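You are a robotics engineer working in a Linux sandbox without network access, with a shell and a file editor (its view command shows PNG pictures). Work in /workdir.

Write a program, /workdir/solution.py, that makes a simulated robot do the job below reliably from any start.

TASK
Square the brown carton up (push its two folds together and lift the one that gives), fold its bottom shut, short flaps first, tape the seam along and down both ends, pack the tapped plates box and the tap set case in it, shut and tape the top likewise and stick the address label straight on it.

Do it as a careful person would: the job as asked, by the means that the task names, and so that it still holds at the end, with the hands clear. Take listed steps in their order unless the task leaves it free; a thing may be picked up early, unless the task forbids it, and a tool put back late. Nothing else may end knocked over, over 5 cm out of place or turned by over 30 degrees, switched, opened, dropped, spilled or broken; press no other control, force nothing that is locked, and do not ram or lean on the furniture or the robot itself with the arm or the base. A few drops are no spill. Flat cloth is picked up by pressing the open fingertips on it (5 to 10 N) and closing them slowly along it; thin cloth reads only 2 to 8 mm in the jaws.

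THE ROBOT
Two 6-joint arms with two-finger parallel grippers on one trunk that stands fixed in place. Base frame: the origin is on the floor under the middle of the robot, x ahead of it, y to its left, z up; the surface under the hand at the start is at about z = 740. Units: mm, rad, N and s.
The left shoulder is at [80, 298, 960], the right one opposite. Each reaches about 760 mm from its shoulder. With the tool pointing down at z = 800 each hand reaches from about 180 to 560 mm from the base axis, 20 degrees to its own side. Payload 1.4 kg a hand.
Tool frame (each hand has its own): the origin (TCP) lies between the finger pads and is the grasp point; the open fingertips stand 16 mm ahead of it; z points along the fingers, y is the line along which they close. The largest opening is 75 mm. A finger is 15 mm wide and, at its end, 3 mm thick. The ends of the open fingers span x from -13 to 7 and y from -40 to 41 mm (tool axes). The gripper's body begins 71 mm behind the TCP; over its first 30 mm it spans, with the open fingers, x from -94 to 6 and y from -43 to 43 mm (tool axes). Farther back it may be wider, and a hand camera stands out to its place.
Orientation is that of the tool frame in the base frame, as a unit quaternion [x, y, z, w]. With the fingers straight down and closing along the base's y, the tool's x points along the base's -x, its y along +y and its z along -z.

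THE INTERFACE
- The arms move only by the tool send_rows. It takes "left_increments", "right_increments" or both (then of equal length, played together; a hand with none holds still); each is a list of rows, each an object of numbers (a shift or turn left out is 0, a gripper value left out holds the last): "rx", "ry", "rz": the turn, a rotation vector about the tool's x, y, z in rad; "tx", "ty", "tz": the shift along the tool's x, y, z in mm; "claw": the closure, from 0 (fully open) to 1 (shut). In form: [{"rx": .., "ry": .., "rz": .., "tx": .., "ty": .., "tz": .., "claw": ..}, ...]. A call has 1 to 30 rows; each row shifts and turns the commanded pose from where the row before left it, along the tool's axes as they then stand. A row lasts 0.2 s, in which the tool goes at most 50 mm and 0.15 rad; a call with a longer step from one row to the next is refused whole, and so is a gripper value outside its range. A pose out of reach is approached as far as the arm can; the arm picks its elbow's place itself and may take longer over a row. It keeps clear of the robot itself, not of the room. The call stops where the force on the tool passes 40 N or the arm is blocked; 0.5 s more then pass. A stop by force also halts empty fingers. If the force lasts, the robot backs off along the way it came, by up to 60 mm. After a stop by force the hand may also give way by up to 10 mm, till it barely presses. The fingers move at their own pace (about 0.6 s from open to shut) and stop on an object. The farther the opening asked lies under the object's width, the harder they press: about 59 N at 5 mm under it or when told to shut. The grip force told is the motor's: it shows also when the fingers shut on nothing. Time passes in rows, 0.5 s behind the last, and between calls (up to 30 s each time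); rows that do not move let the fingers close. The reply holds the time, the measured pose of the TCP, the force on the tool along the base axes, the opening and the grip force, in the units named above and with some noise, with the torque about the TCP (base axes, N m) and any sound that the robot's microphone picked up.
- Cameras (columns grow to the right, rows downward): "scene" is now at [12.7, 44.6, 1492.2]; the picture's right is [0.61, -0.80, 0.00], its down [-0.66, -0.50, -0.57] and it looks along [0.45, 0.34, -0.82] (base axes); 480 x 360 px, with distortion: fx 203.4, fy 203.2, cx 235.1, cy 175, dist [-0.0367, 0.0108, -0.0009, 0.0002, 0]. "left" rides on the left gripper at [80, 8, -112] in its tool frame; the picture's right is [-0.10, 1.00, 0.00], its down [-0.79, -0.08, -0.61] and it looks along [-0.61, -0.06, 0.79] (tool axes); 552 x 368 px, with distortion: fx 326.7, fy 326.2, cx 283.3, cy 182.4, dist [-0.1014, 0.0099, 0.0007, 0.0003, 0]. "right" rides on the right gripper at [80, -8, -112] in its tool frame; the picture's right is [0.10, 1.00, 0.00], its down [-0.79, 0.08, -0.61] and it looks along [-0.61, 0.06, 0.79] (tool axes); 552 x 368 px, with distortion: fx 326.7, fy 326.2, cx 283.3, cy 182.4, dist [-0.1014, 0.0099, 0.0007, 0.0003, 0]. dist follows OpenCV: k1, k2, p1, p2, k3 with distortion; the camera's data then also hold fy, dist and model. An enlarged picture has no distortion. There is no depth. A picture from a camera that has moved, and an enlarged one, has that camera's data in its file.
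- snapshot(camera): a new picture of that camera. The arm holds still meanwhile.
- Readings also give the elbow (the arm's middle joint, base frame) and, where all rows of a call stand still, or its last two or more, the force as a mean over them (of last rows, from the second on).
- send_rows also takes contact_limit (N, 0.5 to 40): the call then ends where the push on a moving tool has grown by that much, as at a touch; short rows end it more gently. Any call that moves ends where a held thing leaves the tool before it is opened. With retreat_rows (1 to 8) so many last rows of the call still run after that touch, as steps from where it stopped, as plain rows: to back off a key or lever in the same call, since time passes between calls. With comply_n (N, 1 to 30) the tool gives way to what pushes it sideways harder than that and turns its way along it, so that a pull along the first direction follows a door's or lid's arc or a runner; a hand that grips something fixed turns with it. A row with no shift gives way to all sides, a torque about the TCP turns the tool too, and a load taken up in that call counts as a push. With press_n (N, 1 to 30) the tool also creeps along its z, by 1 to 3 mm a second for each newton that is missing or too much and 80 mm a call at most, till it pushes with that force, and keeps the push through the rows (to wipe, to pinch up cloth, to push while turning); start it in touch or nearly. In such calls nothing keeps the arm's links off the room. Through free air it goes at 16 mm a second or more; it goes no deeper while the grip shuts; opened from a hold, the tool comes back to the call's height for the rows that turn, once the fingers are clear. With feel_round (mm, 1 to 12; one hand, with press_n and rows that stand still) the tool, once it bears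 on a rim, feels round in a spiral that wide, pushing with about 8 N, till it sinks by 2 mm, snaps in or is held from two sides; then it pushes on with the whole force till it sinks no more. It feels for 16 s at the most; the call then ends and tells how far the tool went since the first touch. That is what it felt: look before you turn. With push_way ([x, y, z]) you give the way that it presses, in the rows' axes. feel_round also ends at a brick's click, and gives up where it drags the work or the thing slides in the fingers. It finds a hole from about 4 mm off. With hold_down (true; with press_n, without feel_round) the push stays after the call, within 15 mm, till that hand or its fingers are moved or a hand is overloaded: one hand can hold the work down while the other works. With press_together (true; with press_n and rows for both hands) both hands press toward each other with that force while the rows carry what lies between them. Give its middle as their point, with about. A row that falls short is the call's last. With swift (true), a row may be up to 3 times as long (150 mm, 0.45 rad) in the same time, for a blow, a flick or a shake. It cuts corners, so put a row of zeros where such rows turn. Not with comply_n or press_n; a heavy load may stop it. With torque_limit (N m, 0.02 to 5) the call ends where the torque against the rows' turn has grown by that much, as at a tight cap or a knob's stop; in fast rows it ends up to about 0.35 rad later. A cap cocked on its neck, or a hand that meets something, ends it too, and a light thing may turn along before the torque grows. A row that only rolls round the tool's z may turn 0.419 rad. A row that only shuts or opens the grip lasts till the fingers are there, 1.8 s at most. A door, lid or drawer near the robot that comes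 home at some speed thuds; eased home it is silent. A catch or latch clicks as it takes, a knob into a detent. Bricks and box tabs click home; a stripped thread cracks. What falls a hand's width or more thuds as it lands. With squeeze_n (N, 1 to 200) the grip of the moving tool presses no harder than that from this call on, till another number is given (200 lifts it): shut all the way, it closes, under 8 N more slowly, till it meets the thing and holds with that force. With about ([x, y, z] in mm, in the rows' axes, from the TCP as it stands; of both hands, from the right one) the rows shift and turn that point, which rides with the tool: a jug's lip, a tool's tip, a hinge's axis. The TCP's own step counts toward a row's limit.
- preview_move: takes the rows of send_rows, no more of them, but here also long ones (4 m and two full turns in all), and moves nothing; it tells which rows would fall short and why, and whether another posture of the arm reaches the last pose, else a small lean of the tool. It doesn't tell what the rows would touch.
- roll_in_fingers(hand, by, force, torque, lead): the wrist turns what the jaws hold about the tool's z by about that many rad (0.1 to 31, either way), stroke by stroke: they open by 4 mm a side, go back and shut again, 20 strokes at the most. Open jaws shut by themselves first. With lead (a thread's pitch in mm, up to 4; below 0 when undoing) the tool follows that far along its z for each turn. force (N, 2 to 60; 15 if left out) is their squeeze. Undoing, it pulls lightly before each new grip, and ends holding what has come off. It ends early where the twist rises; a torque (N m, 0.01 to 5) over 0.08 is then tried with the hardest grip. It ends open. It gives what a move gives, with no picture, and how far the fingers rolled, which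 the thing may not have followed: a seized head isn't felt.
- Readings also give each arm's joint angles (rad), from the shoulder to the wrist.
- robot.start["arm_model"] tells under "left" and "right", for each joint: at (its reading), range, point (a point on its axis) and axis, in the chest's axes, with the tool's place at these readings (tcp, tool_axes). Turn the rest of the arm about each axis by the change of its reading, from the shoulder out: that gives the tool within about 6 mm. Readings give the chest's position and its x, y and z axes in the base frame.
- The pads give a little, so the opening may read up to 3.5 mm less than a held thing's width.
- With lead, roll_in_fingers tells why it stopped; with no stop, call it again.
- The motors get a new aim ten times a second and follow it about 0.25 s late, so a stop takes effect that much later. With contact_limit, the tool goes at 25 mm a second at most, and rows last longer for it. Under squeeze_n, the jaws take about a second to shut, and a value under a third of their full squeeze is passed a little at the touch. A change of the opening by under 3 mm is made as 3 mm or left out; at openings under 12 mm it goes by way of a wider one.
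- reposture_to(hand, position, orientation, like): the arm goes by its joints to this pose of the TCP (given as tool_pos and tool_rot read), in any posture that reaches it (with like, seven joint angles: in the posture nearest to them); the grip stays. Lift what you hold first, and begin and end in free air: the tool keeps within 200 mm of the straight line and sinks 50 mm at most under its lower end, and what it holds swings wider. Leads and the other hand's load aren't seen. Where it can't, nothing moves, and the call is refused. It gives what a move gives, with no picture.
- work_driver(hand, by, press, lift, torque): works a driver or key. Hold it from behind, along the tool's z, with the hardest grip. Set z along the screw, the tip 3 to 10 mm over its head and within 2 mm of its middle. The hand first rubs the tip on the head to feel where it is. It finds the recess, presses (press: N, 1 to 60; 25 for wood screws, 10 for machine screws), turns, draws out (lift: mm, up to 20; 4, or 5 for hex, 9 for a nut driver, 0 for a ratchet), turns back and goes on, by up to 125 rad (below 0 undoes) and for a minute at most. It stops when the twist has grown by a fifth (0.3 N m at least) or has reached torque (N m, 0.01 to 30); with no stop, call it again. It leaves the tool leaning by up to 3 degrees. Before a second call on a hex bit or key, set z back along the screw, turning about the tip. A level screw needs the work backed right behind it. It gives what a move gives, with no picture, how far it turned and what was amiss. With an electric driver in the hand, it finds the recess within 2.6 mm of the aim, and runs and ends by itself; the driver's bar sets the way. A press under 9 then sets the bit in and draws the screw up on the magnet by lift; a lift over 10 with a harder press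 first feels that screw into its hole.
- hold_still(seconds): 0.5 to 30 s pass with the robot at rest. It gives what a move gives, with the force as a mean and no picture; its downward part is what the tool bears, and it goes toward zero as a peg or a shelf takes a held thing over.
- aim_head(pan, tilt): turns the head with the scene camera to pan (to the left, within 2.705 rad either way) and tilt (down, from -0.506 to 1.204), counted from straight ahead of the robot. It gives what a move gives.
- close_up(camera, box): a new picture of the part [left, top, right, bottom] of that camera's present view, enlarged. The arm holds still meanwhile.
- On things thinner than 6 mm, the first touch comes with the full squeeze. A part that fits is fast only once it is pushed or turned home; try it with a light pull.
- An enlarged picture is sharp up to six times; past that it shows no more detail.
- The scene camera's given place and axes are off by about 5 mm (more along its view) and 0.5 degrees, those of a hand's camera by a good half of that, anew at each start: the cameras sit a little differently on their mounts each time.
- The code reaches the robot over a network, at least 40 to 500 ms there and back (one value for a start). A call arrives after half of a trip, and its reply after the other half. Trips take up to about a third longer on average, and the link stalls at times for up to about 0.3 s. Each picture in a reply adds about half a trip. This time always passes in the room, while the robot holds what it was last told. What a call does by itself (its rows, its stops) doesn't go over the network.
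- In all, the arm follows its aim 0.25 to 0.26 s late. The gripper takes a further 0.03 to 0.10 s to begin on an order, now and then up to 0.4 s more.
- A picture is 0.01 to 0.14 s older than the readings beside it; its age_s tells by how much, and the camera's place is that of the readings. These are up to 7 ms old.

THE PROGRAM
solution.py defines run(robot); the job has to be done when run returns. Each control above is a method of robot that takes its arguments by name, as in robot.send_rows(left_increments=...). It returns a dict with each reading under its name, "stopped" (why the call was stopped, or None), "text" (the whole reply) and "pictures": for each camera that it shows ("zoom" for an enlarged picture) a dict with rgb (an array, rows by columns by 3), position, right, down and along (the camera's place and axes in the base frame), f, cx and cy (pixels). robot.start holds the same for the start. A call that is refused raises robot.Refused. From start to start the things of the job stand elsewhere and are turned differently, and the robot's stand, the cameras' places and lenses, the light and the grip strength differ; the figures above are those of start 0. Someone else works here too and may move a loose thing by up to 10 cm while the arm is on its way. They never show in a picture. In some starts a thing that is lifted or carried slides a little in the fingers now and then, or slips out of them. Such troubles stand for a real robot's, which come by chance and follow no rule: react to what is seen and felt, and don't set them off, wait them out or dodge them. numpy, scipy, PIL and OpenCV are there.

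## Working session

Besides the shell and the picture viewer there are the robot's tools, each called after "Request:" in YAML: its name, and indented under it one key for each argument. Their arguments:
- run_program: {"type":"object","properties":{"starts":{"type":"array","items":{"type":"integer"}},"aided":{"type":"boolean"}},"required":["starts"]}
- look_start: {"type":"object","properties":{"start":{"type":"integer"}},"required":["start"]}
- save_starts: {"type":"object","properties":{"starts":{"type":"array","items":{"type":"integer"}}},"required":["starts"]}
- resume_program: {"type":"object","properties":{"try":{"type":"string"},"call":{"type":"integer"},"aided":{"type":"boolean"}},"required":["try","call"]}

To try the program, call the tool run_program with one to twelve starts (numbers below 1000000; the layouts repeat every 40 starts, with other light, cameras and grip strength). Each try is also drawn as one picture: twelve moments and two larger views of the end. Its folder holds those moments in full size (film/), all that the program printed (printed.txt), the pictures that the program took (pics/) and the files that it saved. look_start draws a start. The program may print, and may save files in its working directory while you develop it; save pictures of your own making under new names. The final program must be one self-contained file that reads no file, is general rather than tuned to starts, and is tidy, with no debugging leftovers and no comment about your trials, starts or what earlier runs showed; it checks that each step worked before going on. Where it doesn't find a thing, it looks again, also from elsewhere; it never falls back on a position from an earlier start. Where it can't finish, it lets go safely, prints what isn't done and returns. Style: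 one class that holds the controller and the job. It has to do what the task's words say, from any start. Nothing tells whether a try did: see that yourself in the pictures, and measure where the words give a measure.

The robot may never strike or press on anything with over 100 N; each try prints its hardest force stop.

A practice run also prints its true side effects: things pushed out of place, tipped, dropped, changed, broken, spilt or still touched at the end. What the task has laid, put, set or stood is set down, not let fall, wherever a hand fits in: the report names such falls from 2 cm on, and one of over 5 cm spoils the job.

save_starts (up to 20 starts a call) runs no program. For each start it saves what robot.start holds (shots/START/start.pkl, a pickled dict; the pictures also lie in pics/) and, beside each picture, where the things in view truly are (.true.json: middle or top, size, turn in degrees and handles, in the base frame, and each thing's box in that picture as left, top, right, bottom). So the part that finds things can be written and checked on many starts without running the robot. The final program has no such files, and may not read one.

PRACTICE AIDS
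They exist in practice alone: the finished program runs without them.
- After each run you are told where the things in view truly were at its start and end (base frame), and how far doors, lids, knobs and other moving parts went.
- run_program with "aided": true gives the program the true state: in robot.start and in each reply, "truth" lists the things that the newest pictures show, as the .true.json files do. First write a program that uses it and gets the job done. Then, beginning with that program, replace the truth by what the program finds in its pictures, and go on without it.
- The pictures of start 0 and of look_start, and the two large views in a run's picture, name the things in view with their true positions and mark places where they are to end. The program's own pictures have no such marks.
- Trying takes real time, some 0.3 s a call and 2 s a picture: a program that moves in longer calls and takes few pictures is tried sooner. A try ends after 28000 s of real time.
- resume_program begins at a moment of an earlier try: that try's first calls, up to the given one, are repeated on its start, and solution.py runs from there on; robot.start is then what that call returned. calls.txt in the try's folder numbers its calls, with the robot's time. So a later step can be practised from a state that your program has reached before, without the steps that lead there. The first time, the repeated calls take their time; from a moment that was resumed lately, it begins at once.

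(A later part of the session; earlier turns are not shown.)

Request:
run_program:
  starts: [210,211,212,213,215,216]
  aided: true

```text
start 210: the program ran to its end; ended at 1372 s after 642 calls; force stops 0; side effects: tape gun is still touched; picture: runs/125_start210/film.png
truly, at the start (base frame, mm): brown carton middle [462.0, -60.0, 742.0], turned -90.0 degrees; tapped plates box middle [397.0, 123.0, 762.0], turned -177.0 degrees; brown carton inside top [422.0, -60.0, 813.0], turned -90.0 degrees; tap set case middle [545.0, 78.0, 754.0], turned 6.0 degrees; address label middle [622.0, 190.0, 815.0], turned -90.0 degrees; thick washer middle [213.0, 451.0, 774.0], turned 0.0 degrees; knurled thumb nut middle [213.0, 508.0, 773.0], turned 0.0 degrees; drill bush middle [213.0, 565.0, 759.0], turned 0.0 degrees; jig parts board middle [183.0, 565.0, 759.0], turned 0.0 degrees; brown carton left bottom flap middle [385.0, -30.0, 748.0], turned to 0.0 degrees (shut 90.0, open 0.0); brown carton front bottom flap middle [381.0, -60.0, 742.0], turned to 0.0 degrees (shut 90.0, open 0.0); brown carton back bottom flap middle [381.0, -200.0, 751.0], turned to 0.0 degrees (shut 90.0, open 0.0); brown carton left wall middle [462.0, -30.0, 748.0], turned to 2.0 degrees (shut 90.0, open 0.0); brown carton back wall middle [462.0, -200.0, 751.0], turned to 178.0 degrees (shut 90.0, open 0.0); brown carton left top flap middle [539.0, -30.0, 748.0], turned to 0.0 degrees (shut 90.0, open 0.0); brown carton front top flap middle [543.0, -60.0, 742.0], turned to 0.0 degrees (shut 90.0, open 0.0)
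truly, at the end (base frame, mm): brown carton middle [354.0, -113.0, 856.0], turned -34.0 degrees; tapped plates box middle [364.0, 500.0, 762.0], turned 180.0 degrees; brown carton inside top [394.0, -54.0, 896.0], turned -34.0 degrees; tap set case middle [360.0, 340.0, 754.0], turned 2.0 degrees; address label middle [622.0, 190.0, 815.0], turned -90.0 degrees; red tape gun middle [256.0, -492.0, 1612.0], turned -44.0 degrees
truly, parts that move: brown carton left bottom flap turns from 90 (shut) to 0 (open) degrees: 0 at the start, -0.8 to 101.5 on the way, 89.9 at the end; brown carton front bottom flap turns from 90 (shut) to 0 (open) degrees: 0 at the start, 0 to 90.4 on the way, 90.1 at the end; brown carton back bottom flap turns from 90 (shut) to 0 (open) degrees: 0 at the start, 0 to 90.4 on the way, 90.3 at the end; brown carton left wall turns from 90 (shut) to 0 (open) degrees: 2 at the start, 2 to 135 on the way, 87.3 at the end; brown carton back wall turns from 90 (shut) to 0 (open) degrees: 178 at the start, 45 to 178 on the way, 92.7 at the end; brown carton left top flap turns from 90 (shut) to 0 (open) degrees: 0 at the start, 0 to 0 on the way, -0 at the end; brown carton front top flap turns from 90 (shut) to 0 (open) degrees: 0 at the start, -1 to 6.5 on the way, 1.3 at the end; brown carton back top flap turns from 90 (shut) to 0 (open) degrees: 0 at the start, -3.1 to 7.2 on the way, -1.3 at the end
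DONE []
ok | 0/0.4 [ 463 -376  769] y85 t0 ok | 2/0.4 [ 468 -250  827] y139 t90 FAIL

start 211: the program ran to its end; ended at 1933 s after 1563 calls; force stops 0; side effects: tape gun on the floor; picture: runs/125_start211/film.png
truly, at the start (base frame, mm): brown carton middle [349.0, -44.0, 742.0], turned -65.0 degrees; tapped plates box middle [333.0, 181.0, 762.0], turned -59.0 degrees; brown carton inside top [314.0, -61.0, 813.0], turned -65.0 degrees; tap set case middle [497.0, 253.0, 754.0], turned 60.0 degrees; address label middle [610.0, 260.0, 815.0], turned -83.0 degrees; brown carton left bottom flap middle [267.0, -50.0, 748.0], turned to 0.0 degrees (shut 90.0, open 0.0); brown carton front bottom flap middle [276.0, -79.0, 742.0], turned to 0.0 degrees (shut 90.0, open 0.0); brown carton left wall middle [337.0, -17.0, 748.0], turned to 2.0 degrees (shut 90.0, open 0.0); brown carton back bottom flap middle [336.0, -206.0, 751.0], turned to 0.0 degrees (shut 90.0, open 0.0); brown carton left top flap middle [407.0, 16.0, 748.0], turned to 0.0 degrees (shut 90.0, open 0.0); brown carton back wall middle [409.0, -171.0, 751.0], turned to 178.0 degrees (shut 90.0, open 0.0); brown carton front top flap middle [423.0, -9.0, 742.0], turned to 0.0 degrees (shut 90.0, open 0.0); brown carton back top flap middle [483.0, -136.0, 751.0], turned to 0.0 degrees (shut 90.0, open 0.0); label feeder middle [636.0, 263.0, 777.0], turned -83.0 degrees; red tape gun middle [445.0, -385.0, 769.0], turned 9.0 degrees; leaflet middle [658.0, -51.0, 873.0], turned -89.0 degrees
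truly, at the end (base frame, mm): brown carton middle [356.0, -111.0, 856.0], turned -31.0 degrees; brown carton inside top [393.0, -49.0, 896.0], turned -31.0 degrees; tap set case middle [375.0, 376.0, 754.0], turned 180.0 degrees; address label middle [610.0, 260.0, 815.0], turned -83.0 degrees
truly, parts that move: brown carton left bottom flap turns from 90 (shut) to 0 (open) degrees: 0 at the start, -1.6 to 100.5 on the way, 89.9 at the end; brown carton front bottom flap turns from 90 (shut) to 0 (open) degrees: 0 at the start, 0 to 90.5 on the way, 90.3 at the end; brown carton left wall turns from 90 (shut) to 0 (open) degrees: 2 at the start, 2 to 135 on the way, 87.3 at the end; brown carton back bottom flap turns from 90 (shut) to 0 (open) degrees: 0 at the start, 0 to 90.4 on the way, 90.3 at the end; brown carton left top flap turns from 90 (shut) to 0 (open) degrees: 0 at the start, 0 to 0 on the way, -0 at the end; brown carton back wall turns from 90 (shut) to 0 (open) degrees: 178 at the start, 45 to 178 on the way, 92.8 at the end; brown carton front top flap turns from 90 (shut) to 0 (open) degrees: 0 at the start, -1.1 to 6.6 on the way, 1.2 at the end; brown carton back top flap turns from 90 (shut) to 0 (open) degrees: 0 at the start, -2.6 to 4.6 on the way, -1.5 at the end
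DONE []
ok | 0/0.6 [ 510 -315  827] y154 t90 ok | 2/0.5 [ 483 -268  827] y161 t90 ok | 0/0.9 [ 535 -188  822] y-169 t90 ok | 2/0.6 [ 584 -303  769] y141 t0 ok | 1/0.8 [ 569 -204  789] y96 t90 STALE ok | 1/0.2 [238  52 990] y-33 t89 STALE FAIL

start 212: the program ran to its end; ended at 1540 s after 1078 calls; force stops 0; side effects: tape gun on the floor; picture: runs/125_start212/film.png
truly, at the start (base frame, mm): brown carton middle [456.0, -53.0, 742.0], turned -97.0 degrees; tapped plates box middle [302.0, 198.0, 762.0], turned 4.0 degrees; brown carton inside top [416.0, -48.0, 813.0], turned -97.0 degrees; tap set case middle [518.0, 185.0, 754.0], turned -92.0 degrees; address label middle [650.0, 175.0, 815.0], turned -86.0 degrees; brown carton back bottom flap middle [358.0, -182.0, 751.0], turned to 0.0 degrees (shut 90.0, open 0.0); brown carton front bottom flap middle [375.0, -43.0, 742.0], turned to 0.0 degrees (shut 90.0, open 0.0); brown carton left bottom flap middle [382.0, -14.0, 748.0], turned to 0.0 degrees (shut 90.0, open 0.0); brown carton back wall middle [439.0, -192.0, 751.0], turned to 178.0 degrees (shut 90.0, open 0.0); brown carton left wall middle [459.0, -23.0, 748.0], turned to 2.0 degrees (shut 90.0, open 0.0); brown carton back top flap middle [520.0, -202.0, 751.0], turned to 0.0 degrees (shut 90.0, open 0.0); brown carton front top flap middle [536.0, -63.0, 742.0], turned to 0.0 degrees (shut 90.0, open 0.0); brown carton left top flap middle [536.0, -32.0, 748.0], turned to 0.0 degrees (shut 90.0, open 0.0); label feeder middle [676.0, 176.0, 777.0], turned -86.0 degrees; red tape gun middle [490.0, -380.0, 769.0], turned 0.0 degrees; knurled thumb nut middle [153.0, 508.0, 773.0], turned 0.0 degrees
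truly, at the end (base frame, mm): brown carton middle [359.0, -136.0, 856.0], turned -36.0 degrees; tapped plates box middle [384.0, 493.0, 762.0], turned -1.0 degrees; brown carton inside top [400.0, -78.0, 896.0], turned -36.0 degrees; tap set case middle [374.0, 334.0, 754.0], turned 180.0 degrees; address label middle [650.0, 175.0, 815.0], turned -86.0 degrees
truly, parts that move: brown carton back bottom flap turns from 90 (shut) to 0 (open) degrees: 0 at the start, 0 to 90.4 on the way, 90.1 at the end; brown carton front bottom flap turns from 90 (shut) to 0 (open) degrees: 0 at the start, 0 to 90.4 on the way, 89.9 at the end; brown carton left bottom flap turns from 90 (shut) to 0 (open) degrees: 0 at the start, -1.5 to 101.2 on the way, 89.8 at the end; brown carton back wall turns from 90 (shut) to 0 (open) degrees: 178 at the start, 45 to 178 on the way, 92.7 at the end; brown carton left wall turns from 90 (shut) to 0 (open) degrees: 2 at the start, 2 to 135 on the way, 87.3 at the end; brown carton back top flap turns from 90 (shut) to 0 (open) degrees: 0 at the start, -2.7 to 10.9 on the way, -1.3 at the end; brown carton front top flap turns from 90 (shut) to 0 (open) degrees: 0 at the start, -0.9 to 11.8 on the way, 1.1 at the end; brown carton left top flap turns from 90 (shut) to 0 (open) degrees: 0 at the start, 0 to 0 on the way, 0 at the end
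DONE []
ok | 0/0.6 [ 497 -342  827] y163 t90 ok | 2/0.9 [ 414 -375  827] y121 t90 ok | 0/0.5 [ 541 -338  769] y154 t0 ok | 2/0.2 [ 617 -261  817] y145 t90 STALE ok | 1/1.0 [ 613 -309  769] y111 t0 STALE ok | 1/0.1 [245  35 992] y-36 t89 STALE FAIL

start 213: the program ran to its end; ended at 1372 s after 923 calls; force stops 0; side effects: tape gun on the floor; tape gun is still touched; picture: runs/125_start213/film.png
truly, at the start (base frame, mm): brown carton middle [425.0, -72.0, 742.0], turned -85.0 degrees; tapped plates box middle [343.0, 181.0, 762.0], turned 148.0 degrees; brown carton inside top [385.0, -76.0, 813.0], turned -85.0 degrees; tap set case middle [448.0, 189.0, 754.0], turned -93.0 degrees; address label middle [546.0, 237.0, 815.0], turned -91.0 degrees; brown carton left bottom flap middle [345.0, -49.0, 748.0], turned to 0.0 degrees (shut 90.0, open 0.0); brown carton front bottom flap middle [344.0, -80.0, 742.0], turned to 0.0 degrees (shut 90.0, open 0.0); label feeder middle [572.0, 237.0, 777.0], turned -91.0 degrees; brown carton left wall middle [422.0, -42.0, 748.0], turned to 2.0 degrees (shut 90.0, open 0.0); brown carton back bottom flap middle [356.0, -219.0, 751.0], turned to 0.0 degrees (shut 90.0, open 0.0); brown carton left top flap middle [499.0, -36.0, 748.0], turned to 0.0 degrees (shut 90.0, open 0.0); brown carton back wall middle [437.0, -212.0, 751.0], turned to 178.0 degrees (shut 90.0, open 0.0); brown carton front top flap middle [506.0, -65.0, 742.0], turned to 0.0 degrees (shut 90.0, open 0.0); brown carton back top flap middle [518.0, -205.0, 751.0], turned to 0.0 degrees (shut 90.0, open 0.0); knurled thumb nut middle [153.0, 508.0, 773.0], turned 0.0 degrees
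truly, at the end (base frame, mm): brown carton middle [375.0, -135.0, 856.0], turned -33.0 degrees; brown carton inside top [414.0, -75.0, 896.0], turned -33.0 degrees; tap set case middle [382.0, 373.0, 754.0], turned -1.0 degrees; address label middle [546.0, 237.0, 815.0], turned -91.0 degrees
truly, parts that move: brown carton left bottom flap turns from 90 (shut) to 0 (open) degrees: 0 at the start, -2.1 to 99.9 on the way, 89.8 at the end; brown carton front bottom flap turns from 90 (shut) to 0 (open) degrees: 0 at the start, 0 to 90.4 on the way, 90 at the end; brown carton left wall turns from 90 (shut) to 0 (open) degrees: 2 at the start, 2 to 135 on the way, 88.7 at the end; brown carton back bottom flap turns from 90 (shut) to 0 (open) degrees: 0 at the start, -0.2 to 90.4 on the way, 90.1 at the end; brown carton left top flap turns from 90 (shut) to 0 (open) degrees: 0 at the start, 0 to 7.5 on the way, 1 at the end; brown carton back wall turns from 90 (shut) to 0 (open) degrees: 178 at the start, 45 to 178 on the way, 91.3 at the end; brown carton front top flap turns from 90 (shut) to 0 (open) degrees: 0 at the start, -0.4 to 9.1 on the way, 1.2 at the end; brown carton back top flap turns from 90 (shut) to 0 (open) degrees: 0 at the start, -3.7 to 7.8 on the way, -1.2 at the end
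DONE []
ok | 0/0.5 [ 510 -350  769] y138 t0 ok | 2/0.7 [ 602 -370  789] y144 t90 ok | 0/0.6 [ 609 -368  769] y124 t0 ok | 2/0.2 [ 545 -285  808] y166 t90 ok | 1/0.2 [250  39 989] y-34 t90 STALE FAIL

start 215: the program ran to its end; ended at 1565 s after 1021 calls; force stops 0; side effects: none; picture: runs/125_start215/film.png
truly, at the start (base frame, mm): brown carton middle [490.0, -61.0, 742.0], turned -82.0 degrees; tapped plates box middle [375.0, 273.0, 762.0], turned 103.0 degrees; brown carton inside top [451.0, -66.0, 813.0], turned -82.0 degrees; tap set case middle [520.0, 302.0, 754.0], turned -92.0 degrees; address label middle [681.0, 176.0, 815.0], turned -97.0 degrees; brown carton front bottom flap middle [410.0, -73.0, 742.0], turned to 0.0 degrees (shut 90.0, open 0.0); brown carton left bottom flap middle [409.0, -42.0, 748.0], turned to 0.0 degrees (shut 90.0, open 0.0); brown carton back bottom flap middle [430.0, -211.0, 751.0], turned to 0.0 degrees (shut 90.0, open 0.0); brown carton left wall middle [486.0, -31.0, 748.0], turned to 2.0 degrees (shut 90.0, open 0.0); brown carton back wall middle [511.0, -199.0, 751.0], turned to 178.0 degrees (shut 90.0, open 0.0); thick washer middle [213.0, 451.0, 774.0], turned 0.0 degrees; brown carton left top flap middle [562.0, -19.0, 748.0], turned to 0.0 degrees (shut 90.0, open 0.0); brown carton front top flap middle [571.0, -49.0, 742.0], turned to 0.0 degrees (shut 90.0, open 0.0); brown carton back top flap middle [591.0, -187.0, 751.0], turned to 0.0 degrees (shut 90.0, open 0.0); red tape gun middle [470.0, -397.0, 769.0], turned 7.0 degrees; jig parts board middle [183.0, 565.0, 759.0], turned 0.0 degrees
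truly, at the end (base frame, mm): brown carton middle [379.0, -126.0, 856.0], turned -33.0 degrees; tapped plates box middle [368.0, 501.0, 762.0], turned 0.0 degrees; brown carton inside top [418.0, -66.0, 896.0], turned -33.0 degrees; tap set case middle [495.0, 210.0, 754.0], turned -92.0 degrees; address label middle [681.0, 176.0, 815.0], turned -97.0 degrees
truly, parts that move: brown carton front bottom flap turns from 90 (shut) to 0 (open) degrees: 0 at the start, 0 to 90.4 on the way, 90.3 at the end; brown carton left bottom flap turns from 90 (shut) to 0 (open) degrees: 0 at the start, -1.7 to 100.4 on the way, 90 at the end; brown carton back bottom flap turns from 90 (shut) to 0 (open) degrees: 0 at the start, 0 to 90.5 on the way, 90.3 at the end; brown carton left wall turns from 90 (shut) to 0 (open) degrees: 2 at the start, 2 to 135 on the way, 87.4 at the end; brown carton back wall turns from 90 (shut) to 0 (open) degrees: 178 at the start, 45 to 178 on the way, 92.6 at the end; brown carton left top flap turns from 90 (shut) to 0 (open) degrees: 0 at the start, 0 to 0.5 on the way, 0.5 at the end; brown carton front top flap turns from 90 (shut) to 0 (open) degrees: 0 at the start, -1.8 to 6.3 on the way, 1.1 at the end; brown carton back top flap turns from 90 (shut) to 0 (open) degrees: 0 at the start, -3.6 to 6 on the way, -1.3 at the end
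DONE []
ok | 0/0.9 [ 483 -369  769] y62 t0 ok | 2/0.9 [ 535 -313  769] y146 t0 ok | 0/0.7 [ 560 -192  789] y-116 t90 ok | 2/0.8 [ 530 -312  827] y155 t90 ok | 1/0.7 [ 588 -336  786] y-105 t90 ok | 1/0.3 [207 167 769] y-88 t0 ok True

start 216: the program ran to its end; ended at 1320 s after 861 calls; force stops 0; side effects: none; picture: runs/125_start216/film.png
truly, at the start (base frame, mm): brown carton middle [399.0, 14.0, 742.0], turned -84.0 degrees; tapped plates box middle [394.0, 205.0, 762.0], turned -32.0 degrees; brown carton inside top [359.0, 10.0, 813.0], turned -84.0 degrees; tap set case middle [391.0, 370.0, 754.0], turned -168.0 degrees; address label middle [637.0, 281.0, 815.0], turned -65.0 degrees; brown carton front bottom flap middle [318.0, 6.0, 742.0], turned to 0.0 degrees (shut 90.0, open 0.0); brown carton left bottom flap middle [319.0, 37.0, 748.0], turned to 0.0 degrees (shut 90.0, open 0.0); brown carton back bottom flap middle [331.0, -133.0, 751.0], turned to 0.0 degrees (shut 90.0, open 0.0); brown carton left wall middle [396.0, 44.0, 748.0], turned to 2.0 degrees (shut 90.0, open 0.0); brown carton back wall middle [412.0, -125.0, 751.0], turned to 178.0 degrees (shut 90.0, open 0.0); brown carton left top flap middle [473.0, 52.0, 748.0], turned to 0.0 degrees (shut 90.0, open 0.0); brown carton front top flap middle [480.0, 22.0, 742.0], turned to 0.0 degrees (shut 90.0, open 0.0); brown carton back top flap middle [493.0, -117.0, 751.0], turned to 0.0 degrees (shut 90.0, open 0.0); label feeder middle [661.0, 292.0, 777.0], turned -65.0 degrees; knurled thumb nut middle [153.0, 558.0, 773.0], turned 0.0 degrees; leaflet middle [695.0, -21.0, 873.0], turned -88.0 degrees
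truly, at the end (base frame, mm): brown carton middle [351.0, -123.0, 856.0], turned -35.0 degrees; tapped plates box middle [367.0, 498.0, 762.0], turned -1.0 degrees; brown carton inside top [392.0, -64.0, 896.0], turned -35.0 degrees; tap set case middle [391.0, 370.0, 754.0], turned -168.0 degrees; address label middle [637.0, 281.0, 815.0], turned -65.0 degrees
truly, parts that move: brown carton front bottom flap turns from 90 (shut) to 0 (open) degrees: 0 at the start, 0 to 90.3 on the way, 90 at the end; brown carton left bottom flap turns from 90 (shut) to 0 (open) degrees: 0 at the start, -2.1 to 100.5 on the way, 89.9 at the end; brown carton back bottom flap turns from 90 (shut) to 0 (open) degrees: 0 at the start, -0.3 to 90.4 on the way, 90.2 at the end; brown carton left wall turns from 90 (shut) to 0 (open) degrees: 2 at the start, 2 to 135 on the way, 88 at the end; brown carton back wall turns from 90 (shut) to 0 (open) degrees: 178 at the start, 45 to 178 on the way, 92 at the end; brown carton left top flap turns from 90 (shut) to 0 (open) degrees: 0 at the start, 0 to 0 on the way, 0 at the end; brown carton front top flap turns from 90 (shut) to 0 (open) degrees: 0 at the start, -0.2 to 8.1 on the way, 1.1 at the end; brown carton back top flap turns from 90 (shut) to 0 (open) degrees: 0 at the start, -3.4 to 7.6 on the way, -1.6 at the end
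DONE []
ok | 0/0.5 [ 547 -326  769] y156 t0 ok | 2/0.4 [ 541 -281  789] y170 t90 ok | 0/1.0 [ 647 -287  769] y137 t0 STALE ok | 2/0.0 [ 740 -393  789] y129 t90 STALE FAIL
```

```bash
cd /workdir && cut -c1-220 runs/125_start210/printed.txt | tail -30; echo; cut -c1-200 runs/125_start216/printed.txt | tail -12; cat tools/gt.py; cat tools/slips.py
```

```text
DONE []
ok | 0/0.4 [ 463 -376  769] y85 t0 ok | 2/0.4 [ 468 -250  827] y139 t90 FAIL

DONE []
ok | 0/0.5 [ 547 -326  769] y156 t0 ok | 2/0.4 [ 541 -281  789] y170 t90 ok | 0/1.0 [ 647 -287  769] y137 t0 STALE ok | 2/0.0 [ 740 -393  789] y129 t90 STALE FAIL
exec(open('/workdir/tools/v.py').read())
D=pickle.loads(zlib.decompress(open(glob.glob('/workdir/runs/%s*/log.pkl'%sys.argv[1])[0],'rb').read()));old=None;a,b=map(int,sys.argv[2:4])
for i,l in enumerate(D['log']):
    n=i+1+D['offset'];g=[t for t in l.get('truth') or [] if 'gun' in t['name']]
    if a<=n<=b and g and 'right_opening' in l and (old is None or norm(np.subtract(g[0]['centre'],old))>6):
        old=g[0]['centre'];print(n,'>'.join(l['who'][-3:]),I(old),g[0]['yaw'],g[0]['tilt'],I(g[0]['handles'][0]),l['right_opening'],I(l['right_wrist_force']),l.get('heard') or '')
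exec(open('/workdir/tools/v.py').read())
for d in sorted(glob.glob('/workdir/runs/*')):
    if int(d.split('/')[-1][:3])<int(sys.argv[1]) or not os.path.exists(d+'/notes.txt') or 'held thing' not in open(d+'/notes.txt').read(): continue
    try: D=pickle.loads(zlib.decompress(open(d+'/log.pkl','rb').read()))
    except Exception: print(d,'no log',[l[:70] for l in open(d+'/notes.txt') if 'held thing' in l and '#' in l]);continue
    G=D['log']
    for i,l in enumerate(G):
        if 'held thing' in str(l['stopped']):
            h=L if 'left hand' in l['stopped'] else R;tip=at(l['tool'][h],TIP)
            c=[t for x in G[max(i-2,0):i] for t in x.get('truth') or [] if t['name'] in('red tape gun','tap set case','tapped plates box','address label','brown carton')]
            n=min(c,key=lambda t:norm(t['centre']-at(G[i-1]['tool'][h],TIP)))['name'] if c else None
            e=[t for x in G[i:i+20] for t in x.get('truth') or [] if t['name']==n]
            print(d[14:],i+1+D['offset'],'t%d'%l['time_s'],l['who'][-3:-1],n and n[:7],I(tip),'->',e and (I(e[-1]['centre']),e[-1].get('yaw'),e[-1].get('tilt')))
```

View /workdir/runs/125_start210/film.png

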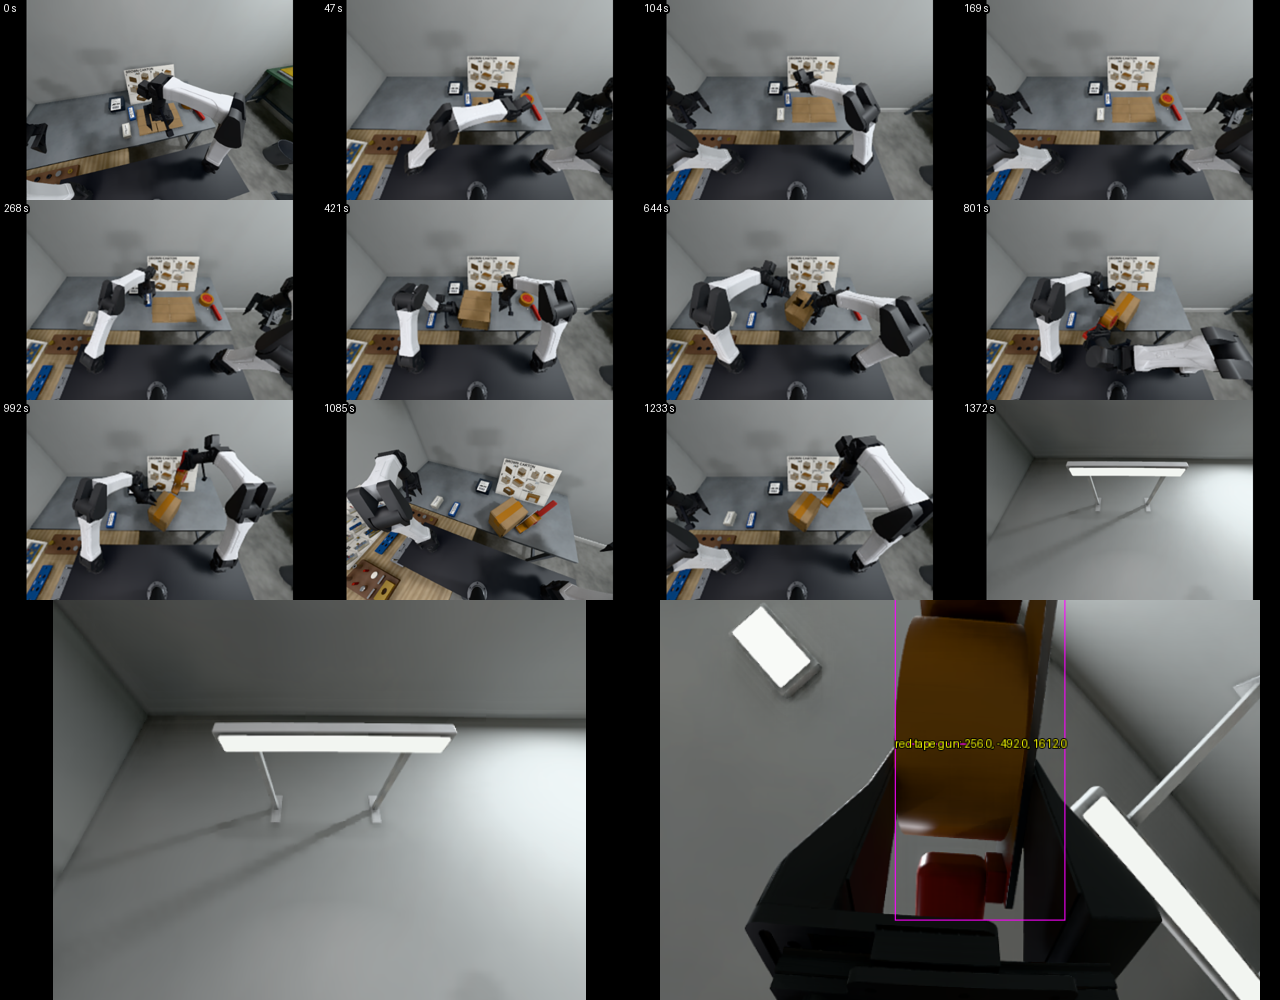

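```bash
cd /workdir && cut -c1-250 runs/125_start210/notes.txt | tail -14; cat prog/30_motion.py
```

```text
key 6 #355 [401.5 -44.5 856. ] yaw 57 tilt 90 wall [87.3] [51, 53, 89, 94] 
key 7 #435 [400.5 -46.5 856. ] yaw 57 tilt 90 wall [87.3] [90, 90, 90, 94] 
ready True #445 [400.  -46.5 856. ] yaw 57 tilt 90 wall [] [90, 90, 90, 94] STALE
  #456 carry:2233 travel:1083 play:2200 play:945 (right hand) held thing left on purpose
drop 0 #466 | 0/0.4 [ 463 -376  769] y85 t0 [400.5 -51.  856. ] yaw 56 tilt 90 wall [] [90, 90, 90, 94] STALE
ready True #507 [400.5 -51.  856. ] yaw 56 tilt 90 wall [] [90, 90, 90, 94] STALE
  #519 carry:2237 play:2200 play:945 (right hand) held thing left on purpose
drop 1 #529 | 2/0.4 [ 468 -250  827] y139 t90 [397.5 -56.  856. ] yaw 56 tilt 90 wall [] [90, 90, 90, 94] STALE
  there? gun right False [-1.2 -2.7 -0.7] 0.70 pic 206
  there? gun right True [ 0.3  0.1 -4.1] 0.76 pic 220
  #609 ready:2222 find_gun:1729 lay_gun_flat:1742 put:1361 travel:1077 route:1064 the right hand finds no free way
  #621 ready:2221 find:1170 stand_clear:1091 travel:1077 route:1064 the right hand finds no free way
ready False #637 [397.  -55.5 856. ] yaw 56 tilt 90 wall [87.3] [90, 90, 90, 94] STALE
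calls 642 pics 223 cpu 308


class Packer:
    """Drives the robot through the job."""

    def __init__(self, robot):
        self.robot = robot
        self.readings = dict(robot.start)
        self.heard = ''
        self.random = np.random.default_rng(0)
        self.errors = {part: np.zeros(6) for part in USUAL_ERRORS}
        self.sent = {hand: self.read_pose(hand) for hand in SIDE}
        self.things = {}  # the state of each thing that stands on the table
        self.held = {}  # for a hand, the name of what it holds and the tool's pose in that thing's frame
        self.lifted = {}  # for a hand, its pose just after it took that thing up
        self.pan = self.scene = self.grey = self.edge = None
        self.misleading = None  # balls on what would mislead a search for the carton by its colour
        self.contents = None  # how the carton looked inside before the present item
        self.gun_home = None

    # Readings and rows. All poses are true ones; only read_pose and sent are in the motors' terms.

    def call(self, control, **arguments):
        reply = getattr(self.robot, control)(**arguments)
        self.readings.update(reply)
        self.heard += str(reply.get('heard') or '')
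        return reply

    def read_pose(self, hand):
        rot = Rotation.from_quat(self.readings[hand + '_tool_rot']).as_matrix()
        return pose(self.readings[hand + '_tool_pos'], rot)

    def opening(self, hand):
        return self.readings[hand + '_opening']

    def tool(self, hand):
        return true_tool(hand, ik(hand, self.read_pose(hand)), self.errors)

    def aim(self, hand):
        return true_tool(hand, ik(hand, self.sent[hand]), self.errors)

    def motors(self, hand, T):
        """The pose to be sent for a true one. Where a joint would pass its end, the tool leans about its tip."""
        q = ik(hand, inv(stand(hand, self.errors)) @ T) - np.radians(self.errors[hand + ' joints'])
        sent = wanted = fk(hand, q + sag(hand, q))
        for _ in range(20):
            q = ik(hand, sent)
            if (JOINT_LOW < q).all() and (q < JOINT_HIGH).all() and norm(rotvec(inv(wanted) @ sent)) < 0.3:
                return sent
            sent = tip_pose(at(wanted, TIP), fk(hand, np.clip(q, JOINT_LOW + 0.01, JOINT_HIGH - 0.01))[:3, :3])
        raise RuntimeError(f"a pose is out of the {hand} hand's reach")

    def slack(self, hand, T):
        """How many degrees the nearest joint is from its end at a pose."""
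        q = ik(hand, inv(stand(hand, self.errors)) @ T) - np.radians(self.errors[hand + ' joints'])
        return np.degrees(min((q - JOINT_LOW).min(), (JOINT_HIGH - q).min(), q[2] - FOREARM_BEND - 0.2)) - 1

    def play(self, paths, openings=None, **options):
        """Sends each hand through its poses, one a row."""
        for first in range(0, max(map(len, paths.values())), 30):
            arguments, sent = {}, dict(self.sent)
            for hand, path in paths.items():
                rows = arguments[hand + '_increments'] = []
                for T in path[first:first + 30]:
                    goal = self.motors(hand, T)
                    step = inv(sent[hand]) @ goal
                    rows.append(dict(zip(('rx', 'ry', 'rz', 'tx', 'ty', 'tz'), np.r_[rotvec(step), step[:3, 3]].tolist())))
                    if openings and hand in openings:
                        rows[-1]['claw'] = float(np.clip(1 - openings[hand] / 75, 0, 1))
                    sent[hand] = goal
            reply = self.call('send_rows', **arguments, **options)
            self.sent = sent
            if 'held thing left' in str(reply['stopped']):
                self.held.pop(L if 'left hand' in reply['stopped'] else R, None)
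            if reply['stopped'] or 'out of reach' in reply['text']:
                self.sent.update({hand: self.read_pose(hand) for hand in (SIDE if reply['stopped'] else paths)})
                raise RuntimeError(reply['stopped'] or 'a pose was out of reach')

    def move(self, goals, speed=150, openings=None, **options):
        """Takes the hands in step along straight lines, each to a pose or through a list of them."""
        goals = {hand: goal if isinstance(goal, list) else [goal] for hand, goal in goals.items()}
        paths = {hand: [self.aim(hand)] for hand in goals}
        for leg in range(max(map(len, goals.values()))):
            ends = {hand: (paths[hand][-1], goal[min(leg, len(goal) - 1)]) for hand, goal in goals.items()}
            steps = [inv(A) @ B for A, B in ends.values()]
            count = 1 + int(max(max(norm(D[:3, 3]) / (0.2 * speed), norm(rotvec(D)) / 0.12) for D in steps))
            for hand, (A, B) in ends.items():
                paths[hand] += [between(A, B, (row + 1) / count) for row in range(count)]
        self.play({hand: path[1:] for hand, path in paths.items()}, openings, **options)

    def push_on(self, goals, **options):
        """Like move, but the joints keep the tension that they have, so a hand under load gets there."""
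        most = vec(0.02, 0.025, 0.025, 0.22, 0.22, 0.15)
        tensed = {}
        for hand, goal in goals.items():
            tension = np.clip(ik(hand, self.aim(hand)) - ik(hand, self.tool(hand)), -most, most)
            tensed[hand] = [fk(hand, ik(hand, T) + tension) for T in (goal if isinstance(goal, list) else [goal])]
        self.move(tensed, **options)

    def bear_down(self, hand, command, enough):
        """Goes through the commands for ever greater forces until the hand feels that it presses hard enough."""
        for force in range(6, 31, 3):
            self.move({hand: command(force)}, 40)
            if self.readings[hand + '_wrist_force'][2] > enough:
                return
        raise RuntimeError(f'the {hand} hand finds nothing to press on')

    def renew_aim(self, hand):
        """Names a hand's pose outright. Rows are steps, so their errors add up, and a stop leaves one behind."""
        T = self.sent[hand]
        self.call('reposture_to', hand=hand, position=T[:3, 3].tolist(),
                  orientation=Rotation.from_matrix(T[:3, :3]).as_quat().tolist(), like=self.readings[hand + '_joint angles'])

    def relax(self, *hands):
        self.move({hand: self.tool(hand) for hand in hands}, speed=80)

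    def grip(self, hand, opening, squeeze=200):
        self.play({hand: [self.aim(hand)] * 6}, {hand: opening}, squeeze_n=squeeze)
        return self.opening(hand)

    def wait(self, seconds):
        self.call('hold_still', seconds=seconds)

    # Ways through free air

    def obstacles(self, *but):
        return ROBOT + sum((bulk(name, state) for name, state in self.things.items() if name not in but), [])

    def balls(self, hand, T=None, opening=None):
        q = ik(hand, self.tool(hand) if T is None else T)
        balls = arm_balls(hand, q, self.opening(hand) if opening is None else opening)
        return np.vstack([balls, self.load(hand, q)])

    def load(self, hand, q):
        """Balls on what a hand holds; the gun makes the arm sag."""
        if hand not in self.held:
            return np.zeros((0, 4))
        (name, grip), T = self.held[hand], fk(hand, q)
        if name == 'gun':
            T = loaded(hand, T, (at(T @ inv(grip), GUN_MIDDLE), -UP * GUN_WEIGHT))
        return np.pad(at(T @ inv(grip), LOADS[name]), ((0, 0), (0, 1)))

    def room(self, hand, poses, opening, solid):
        """How well a hand gets through poses: its least gap from a solid, cut where a joint nears its end."""
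        slack = min(self.slack(hand, T) for T in poses)
        if slack < 0:
            return slack - 100
        return min(2 * slack, min(gap(self.balls(hand, T, opening), solid) for T in poses))

    def route(self, hand, goal, opening):
        """Joint angles that lead a hand to a pose past all that is known, by few and short detours.
        A load is kept low and over the free part of the table."""
        def clearance(q):
            balls = np.vstack([arm_balls(hand, q, opening), self.load(hand, q)])
            return min(gap(balls, solid), (cdist(balls[:, :3], other[:, :3]) - balls[:, 3:] - other[:, 3]).min() - 20)

        def free(a, b):
            for q in np.linspace(a, b, 2 + int(abs(b - a) @ reach / 20)):
                if clearance(q) < min(22, *(near - 3 + abs(q - end) @ reach / 12 for end, near in ends)):
                    return False
            return True

        def beside(q, spread):
            q = q + self.random.normal(0, self.random.uniform(0.15, 1) * spread / reach)
            return np.clip(q, np.maximum(JOINT_LOW + 0.15, (-1.3, -0.4, 0.7, -2, -1.3, -3)), JOINT_HIGH - 0.2)

        def leads_to(q, via):
            return np.allclose(ik(hand, fk(hand, via)), via) and clearance(via) > 22 and free(q, via)

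        def detours():
            trees = [[start]], [[end]]
            for attempt in range(1500):
                grown, met = trees[attempt % 2], trees[1 - attempt % 2]
                way = grown[int(len(grown) * self.random.random() ** 3)]
                via = beside(way[-1], 130)
                if leads_to(way[-1], via):
                    grown.append(way + [via])
                    for rest in met[:1] + sorted(met[1:], key=lambda w: abs(w[-1] - via) @ reach)[:2]:
                        if free(via, rest[-1]):
                            yield (grown[-1] + rest[::-1])[::-1 if attempt % 2 else 1]

        def risk(way):
            line = np.vstack([np.linspace(a, b, 6) for a, b in zip(way, way[1:])])
            x, y, z = np.transpose([self.load(hand, q)[:, :3].mean(0) for q in (line[1:] + line[:-1]) / 2])
            astray = np.maximum.reduce([self.edge + 50 - x, -340 - y, x - np.where(y > 50, 440, 500), 0 * x])
            return norm(np.diff(line, axis=0)) @ (z - TABLE + 3 * astray)

        solid, other = self.obstacles() + TABLE_TOP, self.balls(OTHER[hand])
        reach = vec(400, 400, 330, 240, 180, 100)
        start, end = ik(hand, self.aim(hand)), ik(hand, goal)
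        ends = [(start, clearance(start)), (end, clearance(end))]
        if free(start, end):
            return [start, end]
        ways = list(itertools.islice(detours(), 5 if hand in self.held else 1))
        if not ways:
            raise RuntimeError(f'the {hand} hand finds no free way')
        if hand not in self.held:
            return ways[0]
        way = min(ways, key=risk)
        for index in self.random.integers(1, len(way) - 1, 150):
            before, old, after = way[index - 1:index + 2]
            via = beside(old + ((before + after) / 2 - old) * self.random.uniform(0, 0.3), 50)
            if risk([before, via, after]) < risk([before, old, after]) and leads_to(before, via) and free(via, after):
                way[index] = via
        return way

    def travel(self, hand, goal, opening=None):
        """Takes a hand through free air to a pose, and gives the poses that it has gone through."""
        way, path = self.route(hand, goal, max(self.opening(hand), opening or 0)), []
        for a, b in zip(way, way[1:]):
            fine = [fk(hand, q) for q in np.linspace(a, b, 21)]
            steps = [inv(A) @ B for A, B in zip(fine, fine[1:])]
            count = 1 + int(20 * max(max(norm(D[:3, 3]) / 42, norm(rotvec(D)) / 0.13) for D in steps))
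            path += [fk(hand, q) for q in np.linspace(a, b, count + 1)]
        self.play({hand: path}, None if opening is None else {hand: opening})
        return path

    def stand_clear(self, *hands):
        """Takes the hands out of the scene camera's view; one with a load waits low over where it took it."""
        for hand in hands or SIDE:
            goal = self.lifted[hand] if hand in self.held else fk(hand, vec(0.75 * SIDE[hand], -0.05, 1.75, 1.2, 0, 0))
            if norm(goal[:3, 3] - self.aim(hand)[:3, 3]) > 30:
                self.travel(hand, goal)
                if hand not in self.held:
                    self.renew_aim(hand)
```

```bash
cd /workdir && cat tools/v.py; timeout 550 python3 tools/slips.py 85 2>&1 | grep -v "^12[0-5]" | cut -c1-200
```

```text
import sys,json,pickle,glob,os,zlib,time
exec(compile(''.join(open(f).read() for f in sorted(glob.glob('/workdir/prog/*.py'))),'/tmp/prog.py','exec'))
open('/tmp/prog.py','w').write(''.join(open(f).read() for f in sorted(glob.glob('/workdir/prog/*.py'))))
np.set_printoptions(precision=1,suppress=True,linewidth=200)
def rundirs(n): return sorted(glob.glob('/workdir/runs/%03d_*'%n),key=lambda d:int(d.split('start')[1]))
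def load(n,s=None):
    d=n if isinstance(n,str) else rundirs(n)[0] if s is None else '/workdir/runs/%03d_start%d'%(n,s)
    D=pickle.loads(zlib.decompress(open(d+'/log.pkl','rb').read()))
    for q in D['pics']:
        if len(q['things'].get('gun',()))==4: q['things']['gun']=np.r_[q['things']['gun'],0]
        for n in ITEMS:
            if len(q['things'].get(n,()))==3: q['things'][n]=np.r_[q['things'][n],0,0,0]
        if q['rgb'].ndim<3: q['rgb']=cv2.imdecode(q['rgb'],1)[...,::-1].copy()
    return D
def tile(ims,cols,out='/workdir/view/a.png',scale=1):
    ims=[i['rgb'] if isinstance(i,dict) else i for i in ims]
    ims=[np.uint8(i*255) if i.dtype==bool else np.uint8(np.clip(i,0,255)) for i in ims]
    H=max(i.shape[0] for i in ims);W=max(i.shape[1] for i in ims)
    M=np.zeros((((len(ims)+cols-1)//cols)*H,cols*W,3),np.uint8)
    for k,i in enumerate(ims): M[k//cols*H:k//cols*H+i.shape[0],k%cols*W:k%cols*W+i.shape[1]]=i if i.ndim==3 else i[...,None]
    cv2.imwrite(out,cv2.resize(M[:,:,::-1],None,fx=scale,fy=scale,interpolation=cv2.INTER_AREA if scale<1 else cv2.INTER_CUBIC))
def draw(p,solid,im=None,col=(0,255,255),hid=True):
    im=p['rgb'].copy() if im is None else im
    if hid: cv2.drawContours(im,cv2.findContours(np.uint8(p['hidden']),cv2.RETR_LIST,cv2.CHAIN_APPROX_NONE)[0],-1,(255,0,255),1)
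    for c in (corners(solid) if solid else []): cv2.polylines(im,[cv2.convexHull(np.int32(np.clip(project(p,c),-9999,9999)*16))],True,col,1,cv2.LINE_AA,4)
    return im
def packer(D,key='end'):
    n,state,readings=D['saved'][key];p=Packer(type('S',(),{'start':readings}));p.__dict__.update(pickle.loads(state));return p
def layout(s):
    T={}
    for f in glob.glob('/workdir/shots/%d/pics/*.true.json'%s):
        for t in json.load(open(f))['things']: T[t['name'].replace('brown carton ','')]=t
    return T
def rect(p,F,hx,hy,s=3,grid=10):
    U,V=np.meshgrid(np.arange(-hx,hx,1/s),np.arange(hy,-hy,-1/s));uv=project(p,at(F,np.stack([U,V,0*U],-1))).astype(np.float32)
    im=cv2.remap(p['rgb'],uv[...,0],uv[...,1],cv2.INTER_CUBIC)
    if grid:
        g=im.copy();g[(hy%grid)*s::grid*s]=g[:,(hx%grid)*s::grid*s]=(0,255,255);g[hy*s]=g[:,hx*s]=(255,0,0);im=cv2.addWeighted(im,.7,g,.3,0)
    return im
def spots(P,cols=4,scale=.6):
    ims=[]
    for q in P:
        im=draw(q,None)
        for name,state,fit,*_ in q.get('spots',[]): draw(q,shape(name,state),im);cv2.putText(im,'%s %.2f'%(q['n'],fit),(5,25),0,.8,(255,0,0),2)
        ims.append(im)
    tile(ims,cols,scale=scale)
def trace(D,who,hands=(L,R),F=np.eye(4),most=14,skip=0):
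    n=0
    for i,l in enumerate(D['log']):
        if who in l['who'] and l['control'] in('send_rows','hold_still'):
            n+=1
            if n<=skip: continue
            if n>most+skip: break
            print(i+1+D['offset'],l['who'][-1],*['%s %s d%s F%s o%.0f'%(h[0],at(inv(F)@l['tool'][h],TIP),(at(l['aim'][h],TIP)-at(l['tool'][h],TIP))@F[:3,:3],(vec(*l[h+'_wrist_force'])@F[:3,:3]).round(),l[h+'_opening']) for h in hands])
def tc(l):
    T={t['name'].replace('brown carton ',''):t for t in l.get('truth') or []}
    w=[abs(T[k]['now']-180*(k[0]=='b')) for k in ('left wall','right wall','back wall') if k in T]
    for a,b in (('left wall','right wall'),('brown carton','back wall')):
        if a in T and b in T: return '%s y%s t%s w%s'%(np.add(T[a]['centre'],T[b]['centre'])/2,'brown carton' in T and wrapped(T['brown carton']['yaw']+90,180),T.get('brown carton',{}).get('tilt'),np.round(w[:1],1))
    return 'w%s'%w[:1]
def trace(D,who,hands=(L,R),F=np.eye(4),most=14,skip=0,since=0):
    n=0
    for i,l in enumerate(D['log']):
        if who in l['who'] and l['control'] in('send_rows','hold_still') and i+1+D['offset']>=since:
            n+=1
            if n<=skip: continue
            if n>most+skip: break
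            I=lambda v:str(np.round(v).astype(int).tolist()).replace(', ',' ')
            print(i+1+D['offset'],l['who'][-1],*['%s%s d%s F%s o%.0f'%(h[0],I(at(inv(F)@l['tool'][h],TIP)),I((at(l['aim'][h],TIP)-at(l['tool'][h],TIP))@F[:3,:3]),I(vec(*l[h+'_wrist_force'])@F[:3,:3]),l[h+'_opening']) for h in hands],tc(l))
def taping(D,since=0,most=16):
    n=0;st=None
    for i,l in enumerate(D['log']):
        k=i+1+D['offset']
        if k<since or 'roll' not in l['who']: continue
        if st is None: st=[q for q in D['pics'] if q['n']<k][-1]['things']['carton'];F=lid(st);print(st[:3])
        G=l['tool'][R]@inv(TAPING_GRIP);A=l['aim'][R]@inv(TAPING_GRIP);I=lambda v:str(np.round(v).astype(int).tolist()).replace(', ',' ')
        T={t['name']:t for t in l.get('truth') or []};g=T.get('red tape gun')
        print(k,'roller',I(at(inv(F),G[:3,3])),'d',I((A-G)[:3,3]@F[:3,:3]),'F',I(vec(*l['right_wrist_force'])@F[:3,:3]),'handle err',g and I((g['handles'][0]-at(G,(-235,33,0)))@F[:3,:3]),l.get('heard') or '',tc(l)[:22])
        n+=1
        if n>=most: break
def lifting(D,most=12):
    for n in [i+1+D['offset'] for i,l in enumerate(D['log']) if 'lift_fold' in l['who'] and 'lift_fold' not in D['log'][i-1]['who']]:
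        st=[q for q in D['pics'] if q['n']<n][-1]['things']['carton'];F=on_table(st);o=[]
        for l in D['log'][n-2-D['offset']:][:most+2]:
            if o and 'lift_fold' not in l['who']: break
            o.append('z%.1f F%.0f %s'%(at(inv(F)@l['tool'][R],TIP)[2],norm(vec(*l['right_wrist_force'])),tc(l).split(' ')[-1]))
        print(n,' | '.join(o))
def with_edge(D):
    p=packer(D);n=D['saved'][1][0]
    if p.misleading is not None: return p
    o=[q for q in D['pics'] if q['n']<=n and D['log'][q['n']-1]['who'][-5:-3]==['survey','overview']][-1];p.edge=table_edge(o)
    table=[(pose((p.edge + 1005, 0, TABLE)), vec(1000, 2000, 0))] + carton_solid(packer(D,1).things['carton'])
    p.misleading=np.r_[p.drawings,np.pad(on_plane(o,np.argwhere(colour_mask(o,'carton',p.grey)&~silhouette(o,table,4))[:,::-1],pose(UP*TABLE)),((0,0),(0,1)))];return p
I=lambda v:str(np.round(v).astype(int).tolist()).replace(', ',' ')
def folds(D,who='crease_short',most=40):
    n=0
    for i,l in enumerate(D['log']):
        if who in l['who'] and l['control'] in('send_rows','hold_still') and ('fold' in l['who'] or l['who'][-2]==who):
            T={t['name'].replace('brown carton ',''):t for t in l.get('truth') or []};M=rz(57);F=pose((405,-35,TABLE),M)
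            print(i+1+D['offset'],l['who'][-3][:4],*['%s%s d%s'%(h[0],I(at(inv(F)@l['tool'][h],TIP)),I((at(D['log'][min(i+1,len(D['log'])-1)]['aim'][h],TIP)-at(l['tool'][h],TIP))@M)) for h in SIDE],[round(t['now']) for k,t in T.items() if 'flap' in k and t['now']>3],tc(l)[:20]);n+=1
            if n>=most: break
087_start57 552 t1083 ['tape', 'run_tape'] red tap [408 -510 870] -> ('[409 -452 770]', 51.0, 1)
090_start22 420 t804 ['pack', 'approach'] tap set [521 342 938] -> ('[599 490 754]', -23.0, 0)
090_start24 558 t866 ['pack', 'approach'] tap set [521 233 877] -> ('[573 290 754]', 104.0, 0)
090_start25 159 t222 ['park', 'pick'] tap set [576 153 793] -> ('[572 142 754]', 63.0, 0)
095_start65 348 t576 ['run_tape', 'approach'] red tap [374 -447 801] -> ('[379 -415 769]', 58.0, 0)
095_start69 488 t834 ['pack', 'approach'] tapped  [489 328 914] -> ('[469 381 762]', -13.0, 0)
096_start80 451 t940 ['pack', 'approach'] tap set [427 314 979] -> ('[437 345 754]', -166.0, 0)
096_start84 165 t284 ['park', 'put'] tap set [408 311 834] -> ('[436 260 754]', 13.0, 0)
096_start84 504 t1072 ['pack', 'approach'] tap set [350 540 798] -> ('[359 546 754]', 2.0, 0)
096_start84 526 t1108 ['pack', 'approach'] tap set [281 569 857] -> ('[316 558 754]', 19.0, 0)
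096_start86 149 t251 ['park', 'put'] tapped  [352 453 811] -> ('[322 419 762]', -13.0, 0)
096_start87 145 t191 ['park', 'put'] tapped  [383 287 809] -> ('[385 287 762]', -44.0, 0)
097_start100 380 t631 ['tape', 'run_tape'] red tap [522 -283 1017] -> ('[424 -191 789]', 152.0, 90)
097_start101 151 t263 ['park', 'put'] tapped  [363 421 806] -> ('[361 388 762]', -7.0, 0)
097_start95 483 t863 ['pack', 'pick'] tap set [516 314 798] -> ('[521 302 754]', -92.0, 0)
097_start97 498 t844 ['pack', 'approach'] tapped  [482 118 988] -> ('[536 185 762]', 111.0, 0)
100_start105 171 t237 ['park', 'put'] tap set [359 460 798] -> ('[365 457 754]', 176.0, 0)
100_start120 634 t1115 ['tape', 'put'] red tap [572 -299 1135] -> ('[581 -395 767]', 147.0, 175)
100_start122 177 t285 ['park', 'put'] tap set [419 303 798] -> ('[424 305 754]', -130.0, 0)
103_start112 154 t228 ['park', 'put'] tapped  [580 123 839] -> ('[555 143 762]', -165.0, 0)
103_start113 486 t901 ['pack', 'approach'] tap set [429 423 852] -> ('[412 437 768]', -26.0, 53)
103_start116 626 t1081 ['pack', 'approach'] tapped  [401 470 968] -> ('[378 536 762]', 70.0, 0)
103_start117 404 t856 ['tape', 'put'] red tap [579 -371 1040] -> ('[668 -346 769]', 112.0, 0)
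103_start118 172 t231 ['park', 'put'] tap set [408 453 871] -> ('[429 505 777]', -103.0, 22)
103_start126 356 t635 ['tape', 'run_tape'] red tap [443 -428 877] -> ('[482 -421 769]', 92.0, 0)
103_start126 527 t993 ['pack', 'pick'] tap set [348 299 797] -> ('[362 297 754]', -1.0, 0)
103_start126 549 t1025 ['pack', 'approach'] tap set [431 372 850] -> ('[425 304 765]', -47.0, 90)
103_start127 171 t250 ['park', 'put'] tap set [359 458 797] -> ('[324 424 754]', 160.0, 0)
103_start127 691 t1350 ['return_gun', 'put'] red tap [409 -449 796] -> ('[427 -386 769]', 58.0, 0)
113_start113 681 t1084 ['find', 'stand_clear'] tap set [283 519 916] -> ('[311 521 754]', -42.0, 0)
116_start130 505 t838 ['pack', 'approach'] tap set [441 175 966] -> ('[476 178 754]', 78.0, 0)
116_start136 332 t544 ['take_gun', 'put'] red tap [449 -388 796] -> ('[504 -364 769]', 4.0, 0)
118_start156 531 t885 ['<lambda>', 'pack'] tapped  [337 -38 822] -> ('[352 -43 780]', -35.0, 34)
119_start138 650 t1157 ['tape', 'put'] red tap [525 -294 990] -> ('[692 -445 789]', 139.0, 90)
119_start142 739 t1278 ['return_gun', 'pick'] red tap [372 -437 794] -> ('[396 -376 769]', 53.0, 0)
```

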